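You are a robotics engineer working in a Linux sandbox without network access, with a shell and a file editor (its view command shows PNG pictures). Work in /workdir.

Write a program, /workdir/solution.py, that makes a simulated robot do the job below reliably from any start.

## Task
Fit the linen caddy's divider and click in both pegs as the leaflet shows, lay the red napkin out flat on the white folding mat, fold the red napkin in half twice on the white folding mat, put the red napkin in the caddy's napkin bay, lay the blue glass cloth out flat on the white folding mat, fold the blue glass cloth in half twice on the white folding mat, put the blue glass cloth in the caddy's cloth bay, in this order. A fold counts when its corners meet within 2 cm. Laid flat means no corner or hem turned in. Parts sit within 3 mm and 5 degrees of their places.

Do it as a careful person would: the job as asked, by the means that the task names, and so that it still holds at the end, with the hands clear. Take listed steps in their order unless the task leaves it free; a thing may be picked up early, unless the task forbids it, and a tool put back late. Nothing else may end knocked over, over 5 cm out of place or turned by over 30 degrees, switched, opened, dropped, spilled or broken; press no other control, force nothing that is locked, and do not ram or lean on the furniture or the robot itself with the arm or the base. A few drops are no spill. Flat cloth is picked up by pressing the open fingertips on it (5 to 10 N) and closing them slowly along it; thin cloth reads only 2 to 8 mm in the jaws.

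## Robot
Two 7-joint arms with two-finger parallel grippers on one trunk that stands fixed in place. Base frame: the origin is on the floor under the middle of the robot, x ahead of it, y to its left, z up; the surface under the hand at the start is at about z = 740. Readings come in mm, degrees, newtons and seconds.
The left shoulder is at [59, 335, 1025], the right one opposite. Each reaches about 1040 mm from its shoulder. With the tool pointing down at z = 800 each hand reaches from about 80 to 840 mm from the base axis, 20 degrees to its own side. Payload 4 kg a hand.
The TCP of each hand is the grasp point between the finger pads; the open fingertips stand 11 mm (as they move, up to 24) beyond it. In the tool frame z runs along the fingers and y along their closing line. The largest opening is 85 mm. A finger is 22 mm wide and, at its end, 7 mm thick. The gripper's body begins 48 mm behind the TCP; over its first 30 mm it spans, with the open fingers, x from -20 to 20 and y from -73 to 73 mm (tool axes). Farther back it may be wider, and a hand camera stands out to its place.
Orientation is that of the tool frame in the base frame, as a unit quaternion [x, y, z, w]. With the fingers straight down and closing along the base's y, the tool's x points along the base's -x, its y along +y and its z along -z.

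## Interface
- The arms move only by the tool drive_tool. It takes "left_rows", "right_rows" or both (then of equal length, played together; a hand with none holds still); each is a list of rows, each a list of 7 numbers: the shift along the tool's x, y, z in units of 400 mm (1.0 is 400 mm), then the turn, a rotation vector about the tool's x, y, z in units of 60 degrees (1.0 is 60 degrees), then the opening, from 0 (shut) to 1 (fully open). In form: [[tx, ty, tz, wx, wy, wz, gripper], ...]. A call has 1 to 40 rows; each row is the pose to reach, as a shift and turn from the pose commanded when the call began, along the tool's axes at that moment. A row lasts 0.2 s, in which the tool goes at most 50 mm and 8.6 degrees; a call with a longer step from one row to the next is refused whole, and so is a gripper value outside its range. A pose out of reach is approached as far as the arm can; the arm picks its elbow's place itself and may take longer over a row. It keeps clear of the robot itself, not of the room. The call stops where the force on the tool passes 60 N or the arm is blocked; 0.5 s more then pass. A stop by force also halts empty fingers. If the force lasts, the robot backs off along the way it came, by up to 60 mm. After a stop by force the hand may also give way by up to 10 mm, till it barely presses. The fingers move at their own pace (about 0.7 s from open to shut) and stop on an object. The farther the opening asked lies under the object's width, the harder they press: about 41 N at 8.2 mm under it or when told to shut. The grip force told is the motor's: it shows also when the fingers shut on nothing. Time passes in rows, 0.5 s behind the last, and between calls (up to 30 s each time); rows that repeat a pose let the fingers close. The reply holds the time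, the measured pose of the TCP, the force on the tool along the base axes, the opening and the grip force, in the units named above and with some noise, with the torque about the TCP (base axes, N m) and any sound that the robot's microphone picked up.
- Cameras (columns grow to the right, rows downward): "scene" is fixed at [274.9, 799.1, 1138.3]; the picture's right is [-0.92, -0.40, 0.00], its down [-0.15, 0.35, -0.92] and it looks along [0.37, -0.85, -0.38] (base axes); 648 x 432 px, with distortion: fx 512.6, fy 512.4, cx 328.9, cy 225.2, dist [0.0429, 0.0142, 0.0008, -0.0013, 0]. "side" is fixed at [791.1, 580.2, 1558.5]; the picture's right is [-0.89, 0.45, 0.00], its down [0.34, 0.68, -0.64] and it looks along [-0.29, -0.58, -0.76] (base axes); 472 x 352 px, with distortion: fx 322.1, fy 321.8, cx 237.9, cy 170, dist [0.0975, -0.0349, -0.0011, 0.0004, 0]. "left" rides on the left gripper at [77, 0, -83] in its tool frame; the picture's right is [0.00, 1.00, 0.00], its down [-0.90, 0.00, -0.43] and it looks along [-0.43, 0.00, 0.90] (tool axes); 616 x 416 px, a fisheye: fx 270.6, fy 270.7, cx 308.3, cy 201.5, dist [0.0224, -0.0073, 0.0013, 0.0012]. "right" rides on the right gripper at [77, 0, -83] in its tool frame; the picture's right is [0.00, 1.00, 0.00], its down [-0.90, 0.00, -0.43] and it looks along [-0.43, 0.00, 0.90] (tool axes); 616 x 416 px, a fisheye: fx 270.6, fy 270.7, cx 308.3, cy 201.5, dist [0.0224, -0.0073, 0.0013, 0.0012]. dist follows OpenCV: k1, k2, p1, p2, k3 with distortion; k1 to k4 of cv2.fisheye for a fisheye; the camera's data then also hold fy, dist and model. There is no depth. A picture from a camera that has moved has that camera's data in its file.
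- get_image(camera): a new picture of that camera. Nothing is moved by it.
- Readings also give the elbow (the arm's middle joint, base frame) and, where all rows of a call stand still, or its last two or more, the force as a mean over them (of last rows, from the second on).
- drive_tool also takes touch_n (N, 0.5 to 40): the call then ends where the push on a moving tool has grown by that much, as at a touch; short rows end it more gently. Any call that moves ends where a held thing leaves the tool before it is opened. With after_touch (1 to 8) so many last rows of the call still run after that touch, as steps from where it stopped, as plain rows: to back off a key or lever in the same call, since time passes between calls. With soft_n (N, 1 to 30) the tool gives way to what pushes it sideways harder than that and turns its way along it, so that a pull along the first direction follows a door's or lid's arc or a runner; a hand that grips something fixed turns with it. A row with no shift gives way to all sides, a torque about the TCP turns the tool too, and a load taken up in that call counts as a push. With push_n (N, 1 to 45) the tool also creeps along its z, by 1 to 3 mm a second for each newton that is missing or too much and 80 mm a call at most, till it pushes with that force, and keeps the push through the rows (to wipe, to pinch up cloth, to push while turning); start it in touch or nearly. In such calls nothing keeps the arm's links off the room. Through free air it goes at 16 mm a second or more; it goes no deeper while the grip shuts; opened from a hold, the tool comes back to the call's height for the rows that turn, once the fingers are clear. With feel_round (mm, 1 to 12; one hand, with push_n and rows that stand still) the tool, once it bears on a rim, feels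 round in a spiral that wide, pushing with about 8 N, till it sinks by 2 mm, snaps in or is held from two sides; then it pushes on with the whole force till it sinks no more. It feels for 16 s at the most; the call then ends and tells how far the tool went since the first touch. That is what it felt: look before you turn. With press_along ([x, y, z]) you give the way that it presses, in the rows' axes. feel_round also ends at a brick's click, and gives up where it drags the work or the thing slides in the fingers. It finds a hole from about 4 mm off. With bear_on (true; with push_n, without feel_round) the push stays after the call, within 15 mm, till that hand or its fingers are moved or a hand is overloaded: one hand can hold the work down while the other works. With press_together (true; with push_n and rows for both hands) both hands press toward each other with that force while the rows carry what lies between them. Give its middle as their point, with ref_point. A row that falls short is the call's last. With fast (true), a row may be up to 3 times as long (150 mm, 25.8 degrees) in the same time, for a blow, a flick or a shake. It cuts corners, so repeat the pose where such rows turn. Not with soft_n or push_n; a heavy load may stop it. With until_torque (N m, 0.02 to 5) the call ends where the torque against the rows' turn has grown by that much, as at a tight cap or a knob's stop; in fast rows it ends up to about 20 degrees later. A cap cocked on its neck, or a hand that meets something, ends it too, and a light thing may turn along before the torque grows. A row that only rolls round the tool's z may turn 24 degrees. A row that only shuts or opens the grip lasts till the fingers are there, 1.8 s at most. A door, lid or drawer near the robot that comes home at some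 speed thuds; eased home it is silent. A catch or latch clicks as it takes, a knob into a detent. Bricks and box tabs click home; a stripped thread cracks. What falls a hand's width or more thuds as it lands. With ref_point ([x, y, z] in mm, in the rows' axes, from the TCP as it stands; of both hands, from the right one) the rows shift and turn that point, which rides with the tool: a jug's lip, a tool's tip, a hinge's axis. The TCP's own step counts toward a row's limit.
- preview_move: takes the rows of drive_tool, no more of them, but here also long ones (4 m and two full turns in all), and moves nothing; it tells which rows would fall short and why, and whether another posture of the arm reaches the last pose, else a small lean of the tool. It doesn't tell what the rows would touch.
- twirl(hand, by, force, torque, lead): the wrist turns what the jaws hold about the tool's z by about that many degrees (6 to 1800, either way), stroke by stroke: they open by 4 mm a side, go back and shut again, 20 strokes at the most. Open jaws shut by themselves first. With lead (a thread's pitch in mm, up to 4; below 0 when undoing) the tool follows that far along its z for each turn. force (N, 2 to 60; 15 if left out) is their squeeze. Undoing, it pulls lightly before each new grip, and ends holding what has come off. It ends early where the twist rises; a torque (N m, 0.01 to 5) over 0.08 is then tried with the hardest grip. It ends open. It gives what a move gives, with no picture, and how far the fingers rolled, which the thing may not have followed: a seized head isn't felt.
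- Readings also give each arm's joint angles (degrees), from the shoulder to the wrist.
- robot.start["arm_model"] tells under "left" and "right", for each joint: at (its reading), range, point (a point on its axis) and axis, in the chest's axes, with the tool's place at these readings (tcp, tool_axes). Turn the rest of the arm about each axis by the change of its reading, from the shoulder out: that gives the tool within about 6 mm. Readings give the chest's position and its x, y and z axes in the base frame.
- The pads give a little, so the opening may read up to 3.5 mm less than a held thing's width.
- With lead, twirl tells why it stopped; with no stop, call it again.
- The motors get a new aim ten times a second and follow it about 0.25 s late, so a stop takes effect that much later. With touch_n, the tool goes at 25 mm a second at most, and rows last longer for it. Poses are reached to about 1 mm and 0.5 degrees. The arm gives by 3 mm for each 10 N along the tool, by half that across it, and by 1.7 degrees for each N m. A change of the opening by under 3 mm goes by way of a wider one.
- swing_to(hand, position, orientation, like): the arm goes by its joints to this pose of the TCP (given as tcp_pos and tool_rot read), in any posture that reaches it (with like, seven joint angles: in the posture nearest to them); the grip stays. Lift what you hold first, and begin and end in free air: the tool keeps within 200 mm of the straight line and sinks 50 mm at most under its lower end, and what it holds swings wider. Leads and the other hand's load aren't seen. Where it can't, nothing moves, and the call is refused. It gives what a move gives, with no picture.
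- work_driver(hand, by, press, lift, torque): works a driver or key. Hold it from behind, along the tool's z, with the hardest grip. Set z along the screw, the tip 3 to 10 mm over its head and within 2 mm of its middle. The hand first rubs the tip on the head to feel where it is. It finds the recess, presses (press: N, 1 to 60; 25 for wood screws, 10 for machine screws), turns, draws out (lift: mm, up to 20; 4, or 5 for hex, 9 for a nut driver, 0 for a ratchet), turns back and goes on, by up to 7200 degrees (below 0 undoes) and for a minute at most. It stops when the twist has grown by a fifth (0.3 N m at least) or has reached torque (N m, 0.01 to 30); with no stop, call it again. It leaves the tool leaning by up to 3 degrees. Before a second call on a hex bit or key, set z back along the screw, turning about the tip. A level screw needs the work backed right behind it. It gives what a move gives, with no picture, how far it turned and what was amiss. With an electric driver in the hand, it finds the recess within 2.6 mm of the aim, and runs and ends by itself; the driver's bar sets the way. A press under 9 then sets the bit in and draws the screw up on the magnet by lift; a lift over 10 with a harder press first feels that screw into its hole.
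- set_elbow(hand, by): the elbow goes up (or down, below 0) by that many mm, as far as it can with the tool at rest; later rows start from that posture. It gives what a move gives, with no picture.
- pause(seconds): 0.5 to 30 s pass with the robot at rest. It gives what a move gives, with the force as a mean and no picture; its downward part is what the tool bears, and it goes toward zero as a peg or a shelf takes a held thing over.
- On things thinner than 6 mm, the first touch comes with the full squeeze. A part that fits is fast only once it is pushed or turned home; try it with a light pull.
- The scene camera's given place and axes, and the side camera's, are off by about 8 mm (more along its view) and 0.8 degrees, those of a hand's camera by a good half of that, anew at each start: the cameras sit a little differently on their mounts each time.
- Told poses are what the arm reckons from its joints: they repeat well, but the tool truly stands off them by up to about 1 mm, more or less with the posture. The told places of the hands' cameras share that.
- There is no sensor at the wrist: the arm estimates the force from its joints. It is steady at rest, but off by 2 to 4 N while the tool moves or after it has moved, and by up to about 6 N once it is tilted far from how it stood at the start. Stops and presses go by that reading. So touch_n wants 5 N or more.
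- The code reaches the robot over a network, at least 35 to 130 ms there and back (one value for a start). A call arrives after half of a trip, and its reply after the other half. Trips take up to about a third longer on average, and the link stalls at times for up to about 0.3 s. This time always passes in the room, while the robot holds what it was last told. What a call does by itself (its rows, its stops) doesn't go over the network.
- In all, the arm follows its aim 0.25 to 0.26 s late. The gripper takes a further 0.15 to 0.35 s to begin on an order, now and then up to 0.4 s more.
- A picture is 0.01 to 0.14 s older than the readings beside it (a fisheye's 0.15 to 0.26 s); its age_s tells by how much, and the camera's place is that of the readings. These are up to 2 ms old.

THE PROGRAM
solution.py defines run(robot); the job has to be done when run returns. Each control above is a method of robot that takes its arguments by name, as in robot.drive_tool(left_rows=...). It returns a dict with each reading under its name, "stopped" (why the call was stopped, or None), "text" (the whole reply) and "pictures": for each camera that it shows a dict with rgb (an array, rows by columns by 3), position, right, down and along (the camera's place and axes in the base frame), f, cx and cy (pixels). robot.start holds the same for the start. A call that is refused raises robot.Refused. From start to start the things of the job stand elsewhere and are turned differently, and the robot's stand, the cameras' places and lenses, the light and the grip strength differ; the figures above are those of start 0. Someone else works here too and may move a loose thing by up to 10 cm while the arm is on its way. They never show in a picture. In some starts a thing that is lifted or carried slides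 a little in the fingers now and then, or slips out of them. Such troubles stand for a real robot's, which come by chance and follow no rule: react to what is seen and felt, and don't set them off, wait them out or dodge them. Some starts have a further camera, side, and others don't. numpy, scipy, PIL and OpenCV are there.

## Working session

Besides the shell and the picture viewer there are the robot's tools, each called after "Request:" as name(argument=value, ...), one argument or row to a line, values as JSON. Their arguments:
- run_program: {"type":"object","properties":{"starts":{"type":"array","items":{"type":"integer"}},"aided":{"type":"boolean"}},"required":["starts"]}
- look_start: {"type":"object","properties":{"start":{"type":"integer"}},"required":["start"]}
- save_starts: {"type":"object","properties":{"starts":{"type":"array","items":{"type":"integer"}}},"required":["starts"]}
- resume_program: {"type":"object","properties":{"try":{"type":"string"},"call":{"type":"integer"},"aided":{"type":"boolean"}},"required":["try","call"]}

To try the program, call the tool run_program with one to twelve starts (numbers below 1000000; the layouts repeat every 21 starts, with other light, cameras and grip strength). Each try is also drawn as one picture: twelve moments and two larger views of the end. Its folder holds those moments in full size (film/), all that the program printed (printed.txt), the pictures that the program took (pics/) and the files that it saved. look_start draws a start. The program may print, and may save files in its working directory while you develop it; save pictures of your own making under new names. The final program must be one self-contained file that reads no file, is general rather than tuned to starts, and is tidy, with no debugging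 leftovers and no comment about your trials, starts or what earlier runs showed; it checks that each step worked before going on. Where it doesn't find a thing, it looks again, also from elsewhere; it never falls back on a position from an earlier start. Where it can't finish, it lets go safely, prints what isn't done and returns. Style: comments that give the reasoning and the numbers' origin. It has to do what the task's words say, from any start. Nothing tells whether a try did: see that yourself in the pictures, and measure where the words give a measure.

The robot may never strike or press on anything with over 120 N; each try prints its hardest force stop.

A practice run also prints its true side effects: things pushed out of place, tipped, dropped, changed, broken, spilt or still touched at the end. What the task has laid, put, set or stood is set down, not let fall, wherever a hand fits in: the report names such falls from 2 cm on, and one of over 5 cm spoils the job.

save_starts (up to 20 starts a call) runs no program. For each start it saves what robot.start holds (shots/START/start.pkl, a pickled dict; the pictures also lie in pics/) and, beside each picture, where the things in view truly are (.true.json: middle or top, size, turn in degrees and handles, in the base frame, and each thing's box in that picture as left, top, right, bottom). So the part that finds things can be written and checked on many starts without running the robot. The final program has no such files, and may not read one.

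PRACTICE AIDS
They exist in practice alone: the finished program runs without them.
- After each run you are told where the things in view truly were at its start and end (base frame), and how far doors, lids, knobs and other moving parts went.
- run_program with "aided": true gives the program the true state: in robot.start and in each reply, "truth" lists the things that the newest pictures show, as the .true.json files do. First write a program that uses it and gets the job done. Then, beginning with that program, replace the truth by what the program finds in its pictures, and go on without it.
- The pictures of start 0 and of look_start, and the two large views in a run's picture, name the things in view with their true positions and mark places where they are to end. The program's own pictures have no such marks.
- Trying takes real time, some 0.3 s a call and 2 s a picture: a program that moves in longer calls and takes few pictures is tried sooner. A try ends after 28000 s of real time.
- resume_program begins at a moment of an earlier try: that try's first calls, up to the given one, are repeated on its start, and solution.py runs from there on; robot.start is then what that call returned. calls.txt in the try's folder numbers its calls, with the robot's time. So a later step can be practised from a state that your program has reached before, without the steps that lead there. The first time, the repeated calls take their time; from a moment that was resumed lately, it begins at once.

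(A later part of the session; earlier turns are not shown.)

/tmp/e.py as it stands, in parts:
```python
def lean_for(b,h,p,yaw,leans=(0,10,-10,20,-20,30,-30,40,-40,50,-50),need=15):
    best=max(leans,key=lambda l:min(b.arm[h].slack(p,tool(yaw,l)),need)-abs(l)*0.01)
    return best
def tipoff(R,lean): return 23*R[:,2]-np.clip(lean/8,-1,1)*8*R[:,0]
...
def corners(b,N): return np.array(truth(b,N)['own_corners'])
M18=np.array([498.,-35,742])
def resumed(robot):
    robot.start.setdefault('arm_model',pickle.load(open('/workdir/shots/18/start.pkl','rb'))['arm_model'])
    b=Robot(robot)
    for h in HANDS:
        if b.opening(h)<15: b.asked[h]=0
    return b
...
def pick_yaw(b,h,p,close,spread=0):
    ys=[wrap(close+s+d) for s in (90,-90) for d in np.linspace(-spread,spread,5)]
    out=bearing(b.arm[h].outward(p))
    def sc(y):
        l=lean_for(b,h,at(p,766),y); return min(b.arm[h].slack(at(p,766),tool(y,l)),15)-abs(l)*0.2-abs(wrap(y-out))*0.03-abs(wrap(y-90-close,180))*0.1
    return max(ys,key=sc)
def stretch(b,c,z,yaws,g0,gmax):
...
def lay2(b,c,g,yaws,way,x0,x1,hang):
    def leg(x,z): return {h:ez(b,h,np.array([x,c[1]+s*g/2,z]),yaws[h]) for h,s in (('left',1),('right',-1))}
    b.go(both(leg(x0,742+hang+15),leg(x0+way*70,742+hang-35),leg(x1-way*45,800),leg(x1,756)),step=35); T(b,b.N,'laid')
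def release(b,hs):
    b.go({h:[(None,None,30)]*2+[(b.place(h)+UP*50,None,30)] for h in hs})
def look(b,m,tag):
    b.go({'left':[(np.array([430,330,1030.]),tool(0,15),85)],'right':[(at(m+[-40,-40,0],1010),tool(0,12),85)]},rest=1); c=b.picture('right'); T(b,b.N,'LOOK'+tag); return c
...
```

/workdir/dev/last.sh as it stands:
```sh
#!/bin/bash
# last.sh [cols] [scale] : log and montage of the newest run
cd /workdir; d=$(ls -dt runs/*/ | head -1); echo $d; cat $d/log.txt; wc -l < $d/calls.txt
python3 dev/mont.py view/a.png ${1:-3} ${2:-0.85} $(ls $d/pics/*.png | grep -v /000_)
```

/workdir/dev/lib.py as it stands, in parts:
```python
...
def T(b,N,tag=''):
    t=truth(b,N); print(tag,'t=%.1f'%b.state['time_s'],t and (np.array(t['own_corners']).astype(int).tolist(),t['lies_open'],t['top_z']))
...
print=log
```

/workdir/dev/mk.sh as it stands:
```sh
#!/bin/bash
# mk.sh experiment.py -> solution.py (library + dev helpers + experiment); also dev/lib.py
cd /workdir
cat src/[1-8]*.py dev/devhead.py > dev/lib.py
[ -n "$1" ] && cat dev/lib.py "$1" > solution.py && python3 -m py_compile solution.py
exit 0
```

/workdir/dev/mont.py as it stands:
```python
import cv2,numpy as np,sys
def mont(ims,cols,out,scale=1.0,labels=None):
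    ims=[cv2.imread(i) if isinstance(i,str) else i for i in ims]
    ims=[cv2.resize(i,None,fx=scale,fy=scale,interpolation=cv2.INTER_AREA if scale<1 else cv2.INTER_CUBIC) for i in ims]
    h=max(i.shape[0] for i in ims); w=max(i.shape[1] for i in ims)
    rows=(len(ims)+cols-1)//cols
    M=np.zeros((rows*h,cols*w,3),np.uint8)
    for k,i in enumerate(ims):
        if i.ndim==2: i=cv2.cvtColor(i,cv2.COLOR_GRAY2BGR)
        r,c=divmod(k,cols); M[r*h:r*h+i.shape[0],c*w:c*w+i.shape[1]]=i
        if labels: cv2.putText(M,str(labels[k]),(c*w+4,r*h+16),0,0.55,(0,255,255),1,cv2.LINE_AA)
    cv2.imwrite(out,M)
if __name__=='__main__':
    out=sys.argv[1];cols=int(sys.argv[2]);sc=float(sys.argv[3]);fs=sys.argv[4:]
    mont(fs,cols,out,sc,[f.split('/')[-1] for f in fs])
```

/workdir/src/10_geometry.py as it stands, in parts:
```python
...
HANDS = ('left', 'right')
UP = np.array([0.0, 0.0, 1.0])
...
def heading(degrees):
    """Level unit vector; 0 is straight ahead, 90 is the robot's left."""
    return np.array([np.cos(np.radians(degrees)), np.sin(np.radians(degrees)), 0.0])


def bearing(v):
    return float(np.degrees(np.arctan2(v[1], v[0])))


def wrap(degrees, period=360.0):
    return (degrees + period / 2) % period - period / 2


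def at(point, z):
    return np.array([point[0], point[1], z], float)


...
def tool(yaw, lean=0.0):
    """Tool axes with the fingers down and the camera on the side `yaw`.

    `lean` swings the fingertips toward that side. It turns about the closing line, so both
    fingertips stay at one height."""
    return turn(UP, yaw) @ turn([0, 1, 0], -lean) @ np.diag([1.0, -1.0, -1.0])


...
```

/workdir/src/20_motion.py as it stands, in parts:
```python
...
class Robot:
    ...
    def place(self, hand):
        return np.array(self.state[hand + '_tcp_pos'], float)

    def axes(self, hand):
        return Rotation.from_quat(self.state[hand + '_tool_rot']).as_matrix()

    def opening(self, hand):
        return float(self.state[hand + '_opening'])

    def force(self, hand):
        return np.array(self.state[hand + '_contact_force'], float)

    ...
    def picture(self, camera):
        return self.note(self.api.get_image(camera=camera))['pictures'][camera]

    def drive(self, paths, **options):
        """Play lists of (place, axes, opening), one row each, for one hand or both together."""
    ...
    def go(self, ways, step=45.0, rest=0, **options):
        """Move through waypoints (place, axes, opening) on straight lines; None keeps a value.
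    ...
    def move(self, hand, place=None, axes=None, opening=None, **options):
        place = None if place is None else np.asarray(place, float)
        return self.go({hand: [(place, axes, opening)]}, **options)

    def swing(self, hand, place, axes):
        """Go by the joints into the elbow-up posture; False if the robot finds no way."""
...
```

View /workdir/view/a.png

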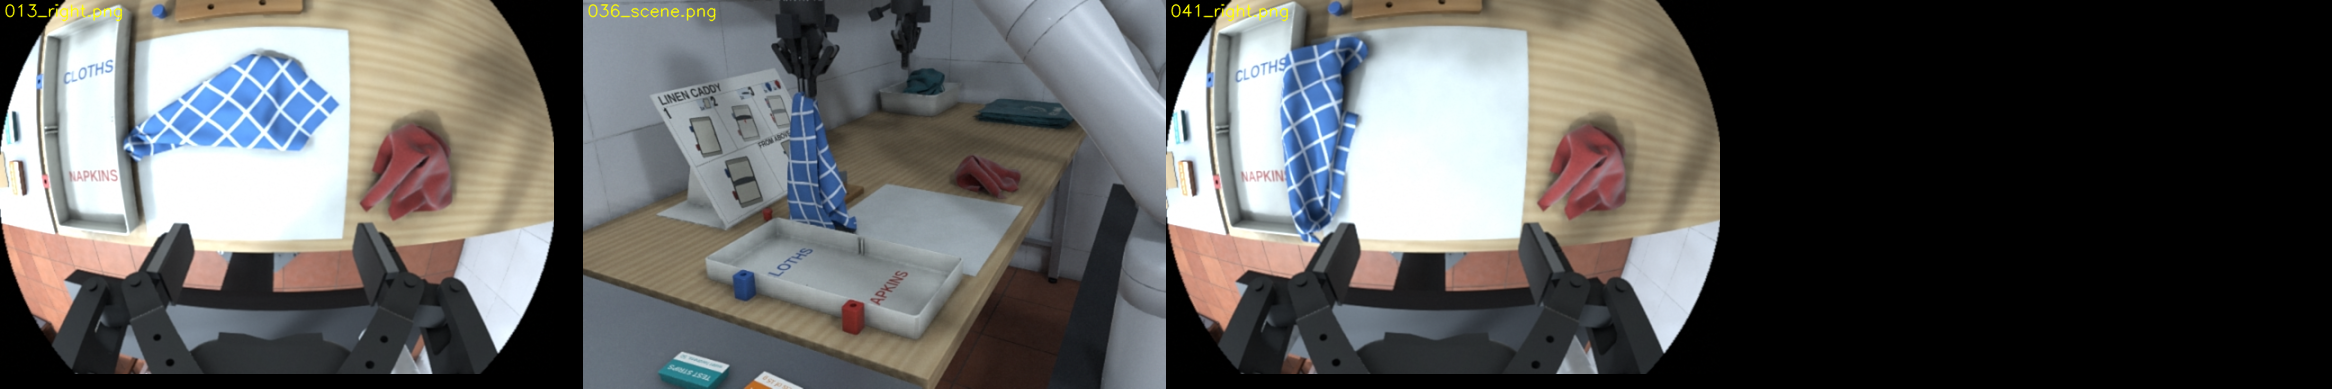

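```bash
cd /workdir; cat >> dev/prim2.py <<'E'
def pinch2(b,h,p,yaw,w,n,pre=3,push=7,z=742,end=0,lean=None,jig=0.3):
    l=lean_for(b,h,at(p,z+24),yaw) if lean is None else lean; R=tool(yaw,l); q=at(p,z)-tipoff(R,l)
    b.go({h:[(q+UP*40,R,w),(q+UP*9,R,w)]})
    b.move(h,q-UP*10,R,step=4,touch_n=6); z0=b.place(h)[2]; t0=b.state['time_s']
    p0,R0=b.place(h),b.axes(h)
    b.drive({h:[(p0+[jig*(i%2),0,0],R0,g) for i,g in enumerate([w]*pre+list(np.linspace(w,end,n+1))[1:]+[end])]},push_n=push)
    return 'z %.1f->%.1f dt %.1f F %.1f o %.1f gf %.0f'%(z0,b.place(h)[2],b.state['time_s']-t0,b.force(h)[2],b.opening(h),b.state[h+'_grasp_force'])
E
cat > dev/e9.py <<'E'
def run(robot):
    t0=time.time()
    b=resumed(robot); b.N=N='blue glass cloth'; m=M18; h='right'
    for w,ins,n,pre,push,rel in ((30,13,2,4,7,0),(30,13,8,0,7,0),(30,26,2,4,7,0),(20,18,2,4,7,0),(24,25,2,4,7,90),(30,26,2,0,7,0),(20,8,2,4,7,0),(14,14,2,4,7,0)):
        c0=corners(b,N)[2]; p=c0+heading(90)*ins
        s=pinch2(b,h,p,rel,w,n,pre,push); c1=corners(b,N)[2]-b.place(h); q=b.place(h)
        b.move(h,q+UP*35); c2=corners(b,N)[2]-b.place(h); o=b.opening(h); b.picture(h)
        b.move(h,q+UP*5+at(np.array([546,-193])-c0[:2],0)+[0,-8,0]); b.go({h:[(None,None,30)]*2+[(b.place(h)+UP*35,None,30)]}); 
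        print((w,ins,n,pre,push,rel),s,'corner-tcp',c1,'lifted',c2,'o',o,'after',corners(b,N)[2])
    print(time.time()-t0)
E
cat dev/prim.py dev/prim2.py dev/e9.py > /tmp/e.py; dev/mk.sh /tmp/e.py
```

```text
(no output)
```

Request:
resume_program(
  try="010_start2",
  call=9,
  aided=true,
)

```text
start 2: the program ran to its end; ended at 124 s after 56 calls; force stops 0; side effects: none; picture: runs/012_start2/film.png
truly, at the start (base frame, mm): caddy divider middle [738.0, -37.0, 779.0], turned -89.0 degrees; red marker peg middle [790.0, 111.0, 754.0], turned -141.0 degrees; blue marker peg middle [710.0, 88.0, 754.0], turned 102.0 degrees; red napkin middle [448.0, -328.0, 759.0], its own corners [[470.0, -340.0, 741.0], [372.0, -248.0, 741.0], [367.0, -292.0, 741.0], [442.0, -377.0, 741.0]], 25% lying open; white folding mat top [497.0, -35.0, 742.0], turned 90.0 degrees; caddy's napkin bay top [439.0, 253.0, 744.0], turned 90.0 degrees; blue glass cloth middle [591.0, -462.0, 762.0], its own corners [[521.0, -461.0, 743.0], [560.0, -524.0, 741.0], [642.0, -514.0, 741.0], [577.0, -440.0, 741.0]], 23% lying open; caddy's cloth bay top [635.0, 253.0, 744.0], turned 90.0 degrees; descaler carton middle [439.0, 540.0, 749.0], turned -4.0 degrees; brown mailer right inner wall middle [462.0, 652.0, 741.0], turned to 0.0 degrees (shut 90.0, open 0.0); brown mailer right wall top middle [462.0, 689.0, 741.0], turned to 0.0 degrees (shut 90.0, open 0.0); test strip case middle [564.0, 545.0, 748.0], turned 5.0 degrees; brown mailer right outer wall middle [462.0, 727.0, 741.0], turned to -0.0 degrees (shut 90.0, open 0.0); brown mailer right front ear middle [375.0, 741.0, 741.0], turned to -0.0 degrees (shut 90.0, open 0.0); brown mailer right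 back ear middle [549.0, 741.0, 741.0], turned to 0.0 degrees (shut 90.0, open 0.0); brown mailer right lid wing middle [637.0, 747.0, 741.0], turned to 0.0 degrees (shut 90.0, open 0.0)
truly, at the end (base frame, mm): caddy divider middle [738.0, -37.0, 779.0], turned -89.0 degrees; red marker peg middle [790.0, 111.0, 754.0], turned -141.0 degrees; blue marker peg middle [710.0, 88.0, 754.0], turned 102.0 degrees; red napkin middle [448.0, -328.0, 759.0], its own corners [[470.0, -340.0, 741.0], [372.0, -248.0, 741.0], [367.0, -292.0, 741.0], [442.0, -377.0, 741.0]], 25% lying open; white folding mat top [497.0, -35.0, 742.0], turned 90.0 degrees; caddy's napkin bay top [439.0, 253.0, 744.0], turned 90.0 degrees; blue glass cloth middle [529.0, -17.0, 750.0], its own corners [[483.0, 113.0, 745.0], [520.0, -56.0, 745.0], [550.0, -203.0, 750.0], [500.0, -61.0, 743.0]], 40% lying open; caddy's cloth bay top [635.0, 253.0, 744.0], turned 90.0 degrees; parts holder middle [721.0, -37.0, 754.0], turned -89.0 degrees; descaler carton middle [439.0, 540.0, 749.0], turned -4.0 degrees; brown mailer right inner wall middle [462.0, 652.0, 741.0], turned to 0.0 degrees (shut 90.0, open 0.0); brown mailer right wall top middle [462.0, 689.0, 741.0], turned to 0.0 degrees (shut 90.0, open 0.0); test strip case middle [564.0, 545.0, 748.0], turned 5.0 degrees; brown mailer right outer wall middle [462.0, 727.0, 741.0], turned to -0.0 degrees (shut 90.0, open 0.0); brown mailer right front ear middle [375.0, 741.0, 741.0], turned to -0.0 degrees (shut 90.0, open 0.0); brown mailer right back ear middle [549.0, 741.0, 741.0], turned to 0.0 degrees (shut 90.0, open 0.0)
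truly, parts that move: brown mailer right inner wall turns from 90 (shut) to 0 (open) degrees: 0 at the start, 0 to 0 on the way, 0 at the end; brown mailer right wall top turns from 90 (shut) to 0 (open) degrees: 0 at the start, 0 to 0 on the way, 0 at the end; brown mailer right outer wall turns from 90 (shut) to 0 (open) degrees: -0 at the start, -0 to -0 on the way, -0 at the end; brown mailer right front ear turns from 90 (shut) to 0 (open) degrees: -0 at the start, -0 to -0 on the way, -0 at the end; brown mailer right back ear turns from 90 (shut) to 0 (open) degrees: 0 at the start, 0 to 0 on the way, 0 at the end; brown mailer right lid wing turns from 90 (shut) to 0 (open) degrees: 0 at the start, 0 to 0 on the way, 0 at the end
```

```bash
cd /workdir; cat > dev/crops.py <<'E'
import sys,glob,cv2; sys.path.insert(0,'/workdir/dev')
from mont import mont
d=sys.argv[1]; fs=[f for f in sorted(glob.glob(d+'/pics/*.png')) if '/000_' not in f][int(sys.argv[2]):]
mont([cv2.imread(f)[130:290,200:420] for f in fs],4,'/workdir/view/a.png',1.7,[f[-13:] for f in fs])
E
dev/last.sh; python3 dev/crops.py $(ls -dt runs/*/ | head -1) 1
```

```text
runs/012_start2/
(30, 13, 2, 4, 7, 0) z 767.3->767.5 dt 3.3 F 7.2 o 1.0 gf 45 corner-tcp [ -0.2   0.8 -22.5] lifted [ -0.2   0.3 -23. ] o 1.0 after [ 548. -194.  751.]
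(30, 13, 8, 0, 7, 0) z 767.4->767.6 dt 8.0 F 6.8 o 2.1 gf 15 corner-tcp [  0.1   0.  -11.6] lifted [  0.1  -0.1 -11.8] o 2.1 after [ 550. -202.  749.]
(30, 26, 2, 4, 7, 0) z 767.5->767.4 dt 3.1 F 7.2 o 0.0 gf 36 corner-tcp [  1.6 -20.4 -22.4] lifted [ -0.8 -25.7 -52.4] o 0.0 after [ 551. -200.  745.]
(20, 18, 2, 4, 7, 0) z 767.7->767.7 dt 7.2 F 7.1 o 1.8 gf 4 corner-tcp [  0.4 -10.5 -25.7] lifted [  8.  -16.9 -32.4] o 1.8 after [ 553. -205.  748.]
(24, 25, 2, 4, 7, 90) z 767.9->767.5 dt 7.4 F 7.0 o 2.4 gf 5 corner-tcp [ -1.1 -13.9 -14.5] lifted [ -0.7 -13.5 -14. ] o 2.4 after [ 548. -194.  756.]
(30, 26, 2, 0, 7, 0) z 767.5->767.3 dt 2.8 F 7.4 o 0.0 gf 36 corner-tcp [  4.  -28.7 -16.3] lifted [  4.6 -33.4 -48.9] o 0.0 after [ 552. -202.  749.]
(20, 8, 2, 4, 7, 0) z 767.9->767.5 dt 7.2 F 6.7 o 0.7 gf 1 corner-tcp [ -2.   -1.9 -25.5] lifted [ -2.5  -5.9 -45.6] o 0.7 after [ 551. -201.  752.]
(14, 14, 2, 4, 7, 0) z 768.1->767.5 dt 2.7 F 5.7 o 0.0 gf 28 corner-tcp [ -0.9 -11.5 -24.5] lifted [ -0.9 -15.1 -51.4] o 0.0 after [ 550. -203.  750.]
191.21925115585327
65
```

View /workdir/view/a.png

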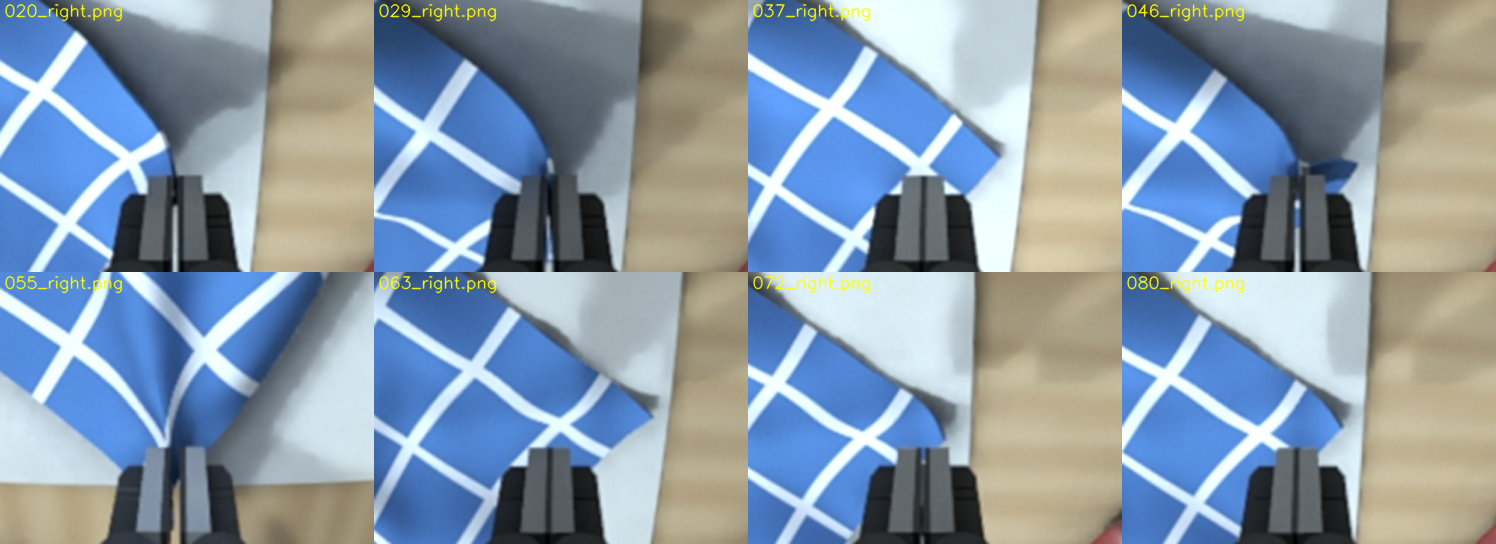

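```bash
cd /workdir; cat > dev/e8.py <<'E'
def run(robot):
    t0=time.time()
    b=resumed(robot); b.N=N='blue glass cloth'; m=M18
    b.swing('left',np.array([430,330,1030.]),tool(0,15))
    A=np.array([546,-193,742.]); pA=A+heading(90)*15; pP=np.array([487,125,742.])
    y={'left':pick_yaw(b,'left',pP,0),'right':pick_yaw(b,'right',pA,90)}; print(y)
    print(pinch2(b,'left',pP,y['left'],34,8,0)); print(pinch2(b,'right',pA,y['right'],34,10,0),corners(b,N)[2]-b.place('right'))
    c=m+[150,-30,0]
    b.go({h:[(b.place(h)+UP*100,None,None)] for h in HANDS})
    g=stretch(b,c,1020,y,300,420); b.picture('scene')
    lay2(b,c,g,y,-1,m[0]+170,m[0]-140,260); release(b,HANDS); look(b,m,'a'); print(time.time()-t0)
E
cat dev/prim.py dev/prim2.py dev/e8.py > /tmp/e.py; dev/mk.sh /tmp/e.py
```

```text
(no output)
```

Request:
resume_program(
  try="010_start2",
  call=9,
  aided=true,
)

```text
start 2: the program ran to its end; ended at 80 s after 20 calls; force stops 0; side effects: none; picture: runs/013_start2/film.png
truly, at the start (base frame, mm): caddy divider middle [738.0, -37.0, 779.0], turned -89.0 degrees; red marker peg middle [790.0, 111.0, 754.0], turned -141.0 degrees; blue marker peg middle [710.0, 88.0, 754.0], turned 102.0 degrees; red napkin middle [448.0, -328.0, 759.0], its own corners [[470.0, -340.0, 741.0], [372.0, -248.0, 741.0], [367.0, -292.0, 741.0], [442.0, -377.0, 741.0]], 25% lying open; white folding mat top [497.0, -35.0, 742.0], turned 90.0 degrees; caddy's napkin bay top [439.0, 253.0, 744.0], turned 90.0 degrees; blue glass cloth middle [591.0, -462.0, 762.0], its own corners [[521.0, -461.0, 743.0], [560.0, -524.0, 741.0], [642.0, -514.0, 741.0], [577.0, -440.0, 741.0]], 23% lying open; caddy's cloth bay top [635.0, 253.0, 744.0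], turned 90.0 degrees; descaler carton middle [439.0, 540.0, 749.0], turned -4.0 degrees; brown mailer right inner wall middle [462.0, 652.0, 741.0], turned to 0.0 degrees (shut 90.0, open 0.0); brown mailer right wall top middle [462.0, 689.0, 741.0], turned to 0.0 degrees (shut 90.0, open 0.0); test strip case middle [564.0, 545.0, 748.0], turned 5.0 degrees; brown mailer right outer wall middle [462.0, 727.0, 741.0], turned to -0.0 degrees (shut 90.0, open 0.0); brown mailer right front ear middle [375.0, 741.0, 741.0], turned to -0.0 degrees (shut 90.0, open 0.0); brown mailer right back ear middle [549.0, 741.0, 741.0], turned to 0.0 degrees (shut 90.0, open 0.0); brown mailer right lid wing middle [637.0, 747.0, 741.0], turned to 0.0 degrees (shut 90.0, open 0.0)
truly, at the end (base frame, mm): caddy divider middle [738.0, -37.0, 779.0], turned -89.0 degrees; red marker peg middle [790.0, 111.0, 754.0], turned -141.0 degrees; blue marker peg middle [710.0, 88.0, 754.0], turned 102.0 degrees; red napkin middle [448.0, -328.0, 759.0], its own corners [[470.0, -340.0, 741.0], [372.0, -248.0, 741.0], [367.0, -292.0, 741.0], [442.0, -377.0, 741.0]], 25% lying open; white folding mat top [497.0, -35.0, 742.0], turned 90.0 degrees; caddy's napkin bay top [440.0, 253.0, 744.0], turned 90.0 degrees; blue glass cloth middle [397.0, -24.0, 747.0], its own corners [[341.0, 121.0, 756.0], [486.0, 14.0, 753.0], [325.0, -224.0, 743.0], [543.0, -52.0, 747.0]], 52% lying open; caddy's cloth bay top [636.0, 253.0, 744.0], turned 90.0 degrees; linen caddy middle [538.0, 266.0, 760.0], turned 0.0 degrees; descaler carton middle [439.0, 540.0, 749.0], turned -4.0 degrees; parts holder middle [721.0, -37.0, 754.0], turned -89.0 degrees; test strip case middle [564.0, 545.0, 748.0],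 turned 5.0 degrees; brown mailer right inner wall middle [462.0, 652.0, 741.0], turned to 0.0 degrees (shut 90.0, open 0.0)
truly, parts that move: brown mailer right inner wall turns from 90 (shut) to 0 (open) degrees: 0 at the start, 0 to 0 on the way, 0 at the end; brown mailer right wall top turns from 90 (shut) to 0 (open) degrees: 0 at the start, 0 to 0 on the way, 0 at the end; brown mailer right outer wall turns from 90 (shut) to 0 (open) degrees: -0 at the start, -0 to -0 on the way, -0 at the end; brown mailer right front ear turns from 90 (shut) to 0 (open) degrees: -0 at the start, -0 to -0 on the way, -0 at the end; brown mailer right back ear turns from 90 (shut) to 0 (open) degrees: 0 at the start, 0 to 0 on the way, 0 at the end; brown mailer right lid wing turns from 90 (shut) to 0 (open) degrees: 0 at the start, 0 to 0 on the way, 0 at the end
```

```bash
cd /workdir; dev/last.sh 4 0.9; python3 dev/mont.py view/a.png 2 1 $(ls $(ls -dt runs/*/ | head -1)/pics/*.png | tail -2)
```

```text
runs/013_start2/
{'left': np.float64(-90.0), 'right': np.float64(0.0)}
z 768.4->769.7 dt 8.7 F 6.9 o 8.0 gf 24
z 766.7->767.4 dt 8.2 F 7.1 o 1.8 gf 20 [ -2.2  -0.3 -22.4]
lifted t=66.9 ([[647, 70, 1018], [615, 28, 860], [645, -217, 1018], [657, -50, 798]], 0.23, 1033.0)
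gap 372 f 3.2 371.0
stretched t=71.4 ([[646, 105, 1019], [640, 19, 879], [647, -250, 1019], [673, -49, 834]], 0.19, 1034.0)
laid t=75.0 ([[356, 105, 756], [474, 18, 754], [356, -249, 757], [542, -50, 747]], 0.49, 771.0)
LOOKa t=80.1 ([[341, 121, 756], [486, 14, 753], [325, -224, 743], [543, -52, 747]], 0.52, 768.0)
118.39462447166443
29
```

View /workdir/view/a.png

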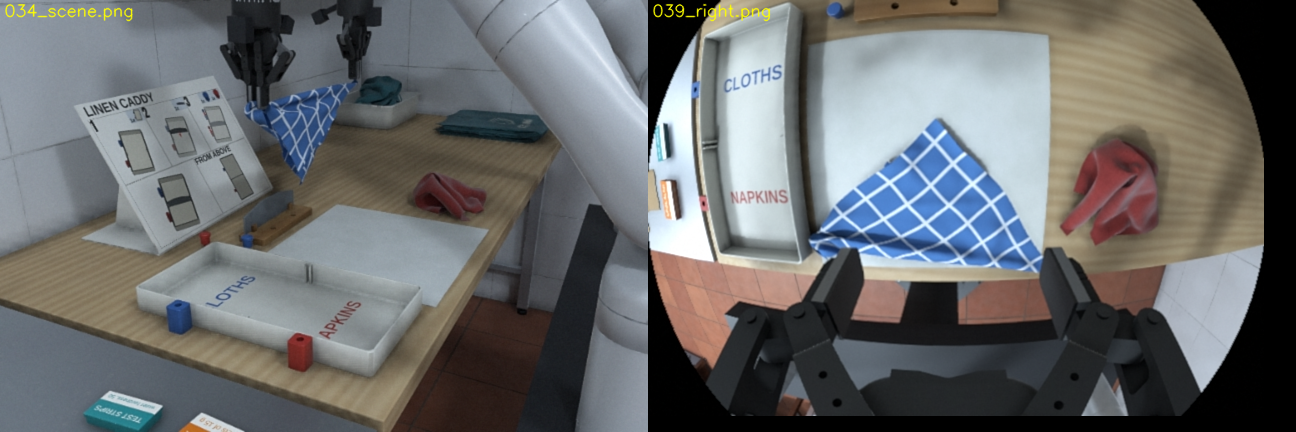

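```bash
cd /workdir; cat >> dev/prim2.py <<'E'
def pair_pick(b,pl,ul,pr,ur,w=34,n=10,ins=15):
    y={}; P={'left':pl+heading(ul)*ins,'right':pr+heading(ur)*ins}; fin={}
    for h,u,o in (('left',ul,'right'),('right',ur,'left')):
        y[h]=pick_yaw(b,h,P[h],u); to=bearing(P[o]-P[h]); s=-90 if h=='left' else 90
        fin[h]=s if abs(wrap(y[h]-to))<90 else -s
        z=742 if abs(P[h][1]-M18[1])<175 and abs(P[h][0]-M18[0])<172 else 740
        print(h,y[h],fin[h],pinch2(b,h,P[h],y[h],w,n,0,z=z))
    return fin
E
cat > dev/e10.py <<'E'
def run(robot):
    t0=time.time()
    b=resumed(robot); b.N=N='blue glass cloth'; m=M18
    cs=corners(b,N); b.move('right',[400,-280,950])
    y=pair_pick(b,cs[3],172,cs[2],62); T(b,N)
    c=m+[150,0,0]
    b.go({h:[(b.place(h)+UP*150+[0,0,0],None,None)] for h in HANDS})
    g=stretch(b,c,1050,y,215,300); b.picture('scene')
    lay2(b,c,g,y,-1,m[0]+175,m[0]-135,275); b.picture('left'); release(b,HANDS); look(b,m+[-20,40,0],'a'); print(time.time()-t0)
E
cat dev/prim.py dev/prim2.py dev/e10.py > /tmp/e.py; dev/mk.sh /tmp/e.py
```

```text
(no output)
```

Request:
resume_program(
  try="013_start2",
  call=29,
  aided=true,
)

```text
start 2: the program ran to its end; ended at 115 s after 19 calls; force stops 0; side effects: none; picture: runs/014_start2/film.png
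truly, at the start (base frame, mm): caddy divider middle [738.0, -37.0, 779.0], turned -89.0 degrees; red marker peg middle [790.0, 111.0, 754.0], turned -141.0 degrees; blue marker peg middle [710.0, 88.0, 754.0], turned 102.0 degrees; red napkin middle [448.0, -328.0, 759.0], its own corners [[470.0, -340.0, 741.0], [372.0, -248.0, 741.0], [367.0, -292.0, 741.0], [442.0, -377.0, 741.0]], 25% lying open; white folding mat top [497.0, -35.0, 742.0], turned 90.0 degrees; caddy's napkin bay top [439.0, 253.0, 744.0], turned 90.0 degrees; blue glass cloth middle [591.0, -462.0, 762.0], its own corners [[521.0, -461.0, 743.0], [560.0, -524.0, 741.0], [642.0, -514.0, 741.0], [577.0, -440.0, 741.0]], 23% lying open; caddy's cloth bay top [635.0, 253.0, 744.0], turned 90.0 degrees; descaler carton middle [439.0, 540.0, 749.0], turned -4.0 degrees; brown mailer right inner wall middle [462.0, 652.0, 741.0], turned to 0.0 degrees (shut 90.0, open 0.0); brown mailer right wall top middle [462.0, 689.0, 741.0], turned to 0.0 degrees (shut 90.0, open 0.0); test strip case middle [564.0, 545.0, 748.0], turned 5.0 degrees; brown mailer right outer wall middle [462.0, 727.0, 741.0], turned to -0.0 degrees (shut 90.0, open 0.0); brown mailer right front ear middle [375.0, 741.0, 741.0], turned to -0.0 degrees (shut 90.0, open 0.0); brown mailer right back ear middle [549.0, 741.0, 741.0], turned to 0.0 degrees (shut 90.0, open 0.0); brown mailer right lid wing middle [637.0, 747.0, 741.0], turned to 0.0 degrees (shut 90.0, open 0.0)
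truly, at the end (base frame, mm): caddy divider middle [738.0, -37.0, 779.0], turned -89.0 degrees; red marker peg middle [790.0, 111.0, 754.0], turned -141.0 degrees; blue marker peg middle [710.0, 88.0, 754.0], turned 102.0 degrees; red napkin middle [448.0, -328.0, 759.0], its own corners [[470.0, -340.0, 741.0], [372.0, -248.0, 741.0], [367.0, -292.0, 741.0], [442.0, -377.0, 741.0]], 25% lying open; white folding mat top [497.0, -35.0, 742.0], turned 90.0 degrees; caddy's napkin bay top [440.0, 253.0, 744.0], turned 90.0 degrees; blue glass cloth middle [484.0, -34.0, 744.0], its own corners [[647.0, 106.0, 752.0], [637.0, -159.0, 753.0], [334.0, -166.0, 753.0], [345.0, 96.0, 750.0]], 98% lying open; caddy's cloth bay top [636.0, 253.0, 744.0], turned 90.0 degrees; linen caddy middle [538.0, 266.0, 760.0], turned 0.0 degrees; descaler carton middle [439.0, 540.0, 749.0], turned -4.0 degrees; test strip case middle [564.0, 545.0, 748.0], turned 5.0 degrees; parts holder middle [721.0, -37.0, 754.0], turned -89.0 degrees; brown mailer right inner wall middle [462.0, 652.0, 741.0], turned to 0.0 degrees (shut 90.0, open 0.0)
truly, parts that move: brown mailer right inner wall turns from 90 (shut) to 0 (open) degrees: 0 at the start, 0 to 0 on the way, 0 at the end; brown mailer right wall top turns from 90 (shut) to 0 (open) degrees: 0 at the start, 0 to 0 on the way, 0 at the end; brown mailer right outer wall turns from 90 (shut) to 0 (open) degrees: -0 at the start, -0 to -0 on the way, -0 at the end; brown mailer right front ear turns from 90 (shut) to 0 (open) degrees: -0 at the start, -0 to -0 on the way, -0 at the end; brown mailer right back ear turns from 90 (shut) to 0 (open) degrees: 0 at the start, 0 to 0 on the way, 0 at the end; brown mailer right lid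 wing turns from 90 (shut) to 0 (open) degrees: 0 at the start, 0 to 0 on the way, 0 at the end
```

```bash
cd /workdir; dev/last.sh 4 0.9; python3 dev/mont.py view/a.png 3 1 $(ls $(ls -dt runs/*/ | head -1)/pics/*.png | tail -3)
```

```text
runs/014_start2/
left -98.0 -90 z 767.0->767.5 dt 3.3 F 6.1 o 1.8 gf 43
right -28.0 90 z 767.6->769.0 dt 3.5 F 7.4 o 2.8 gf 28
 t=96.7 ([[343, 119, 753], [493, 6, 745], [346, -213, 749], [528, -51, 749]], 0.55, 771.0)
lifted t=102.0 ([[640, 108, 762], [690, -129, 770], [649, -122, 1054], [649, 71, 1054]], 0.14, 1064.0)
gap 263 f 3.3 259.0
stretched t=105.0 ([[658, 106, 764], [676, -145, 773], [649, -144, 1058], [648, 93, 1054]], 0.08, 1067.0)
laid t=108.5 ([[648, 106, 753], [637, -159, 753], [366, -144, 764], [365, 94, 760]], 0.9, 774.0)
LOOKa t=114.5 ([[647, 106, 752], [637, -159, 753], [334, -166, 753], [345, 96, 750]], 0.98, 755.0)
71.92894721031189
48
```

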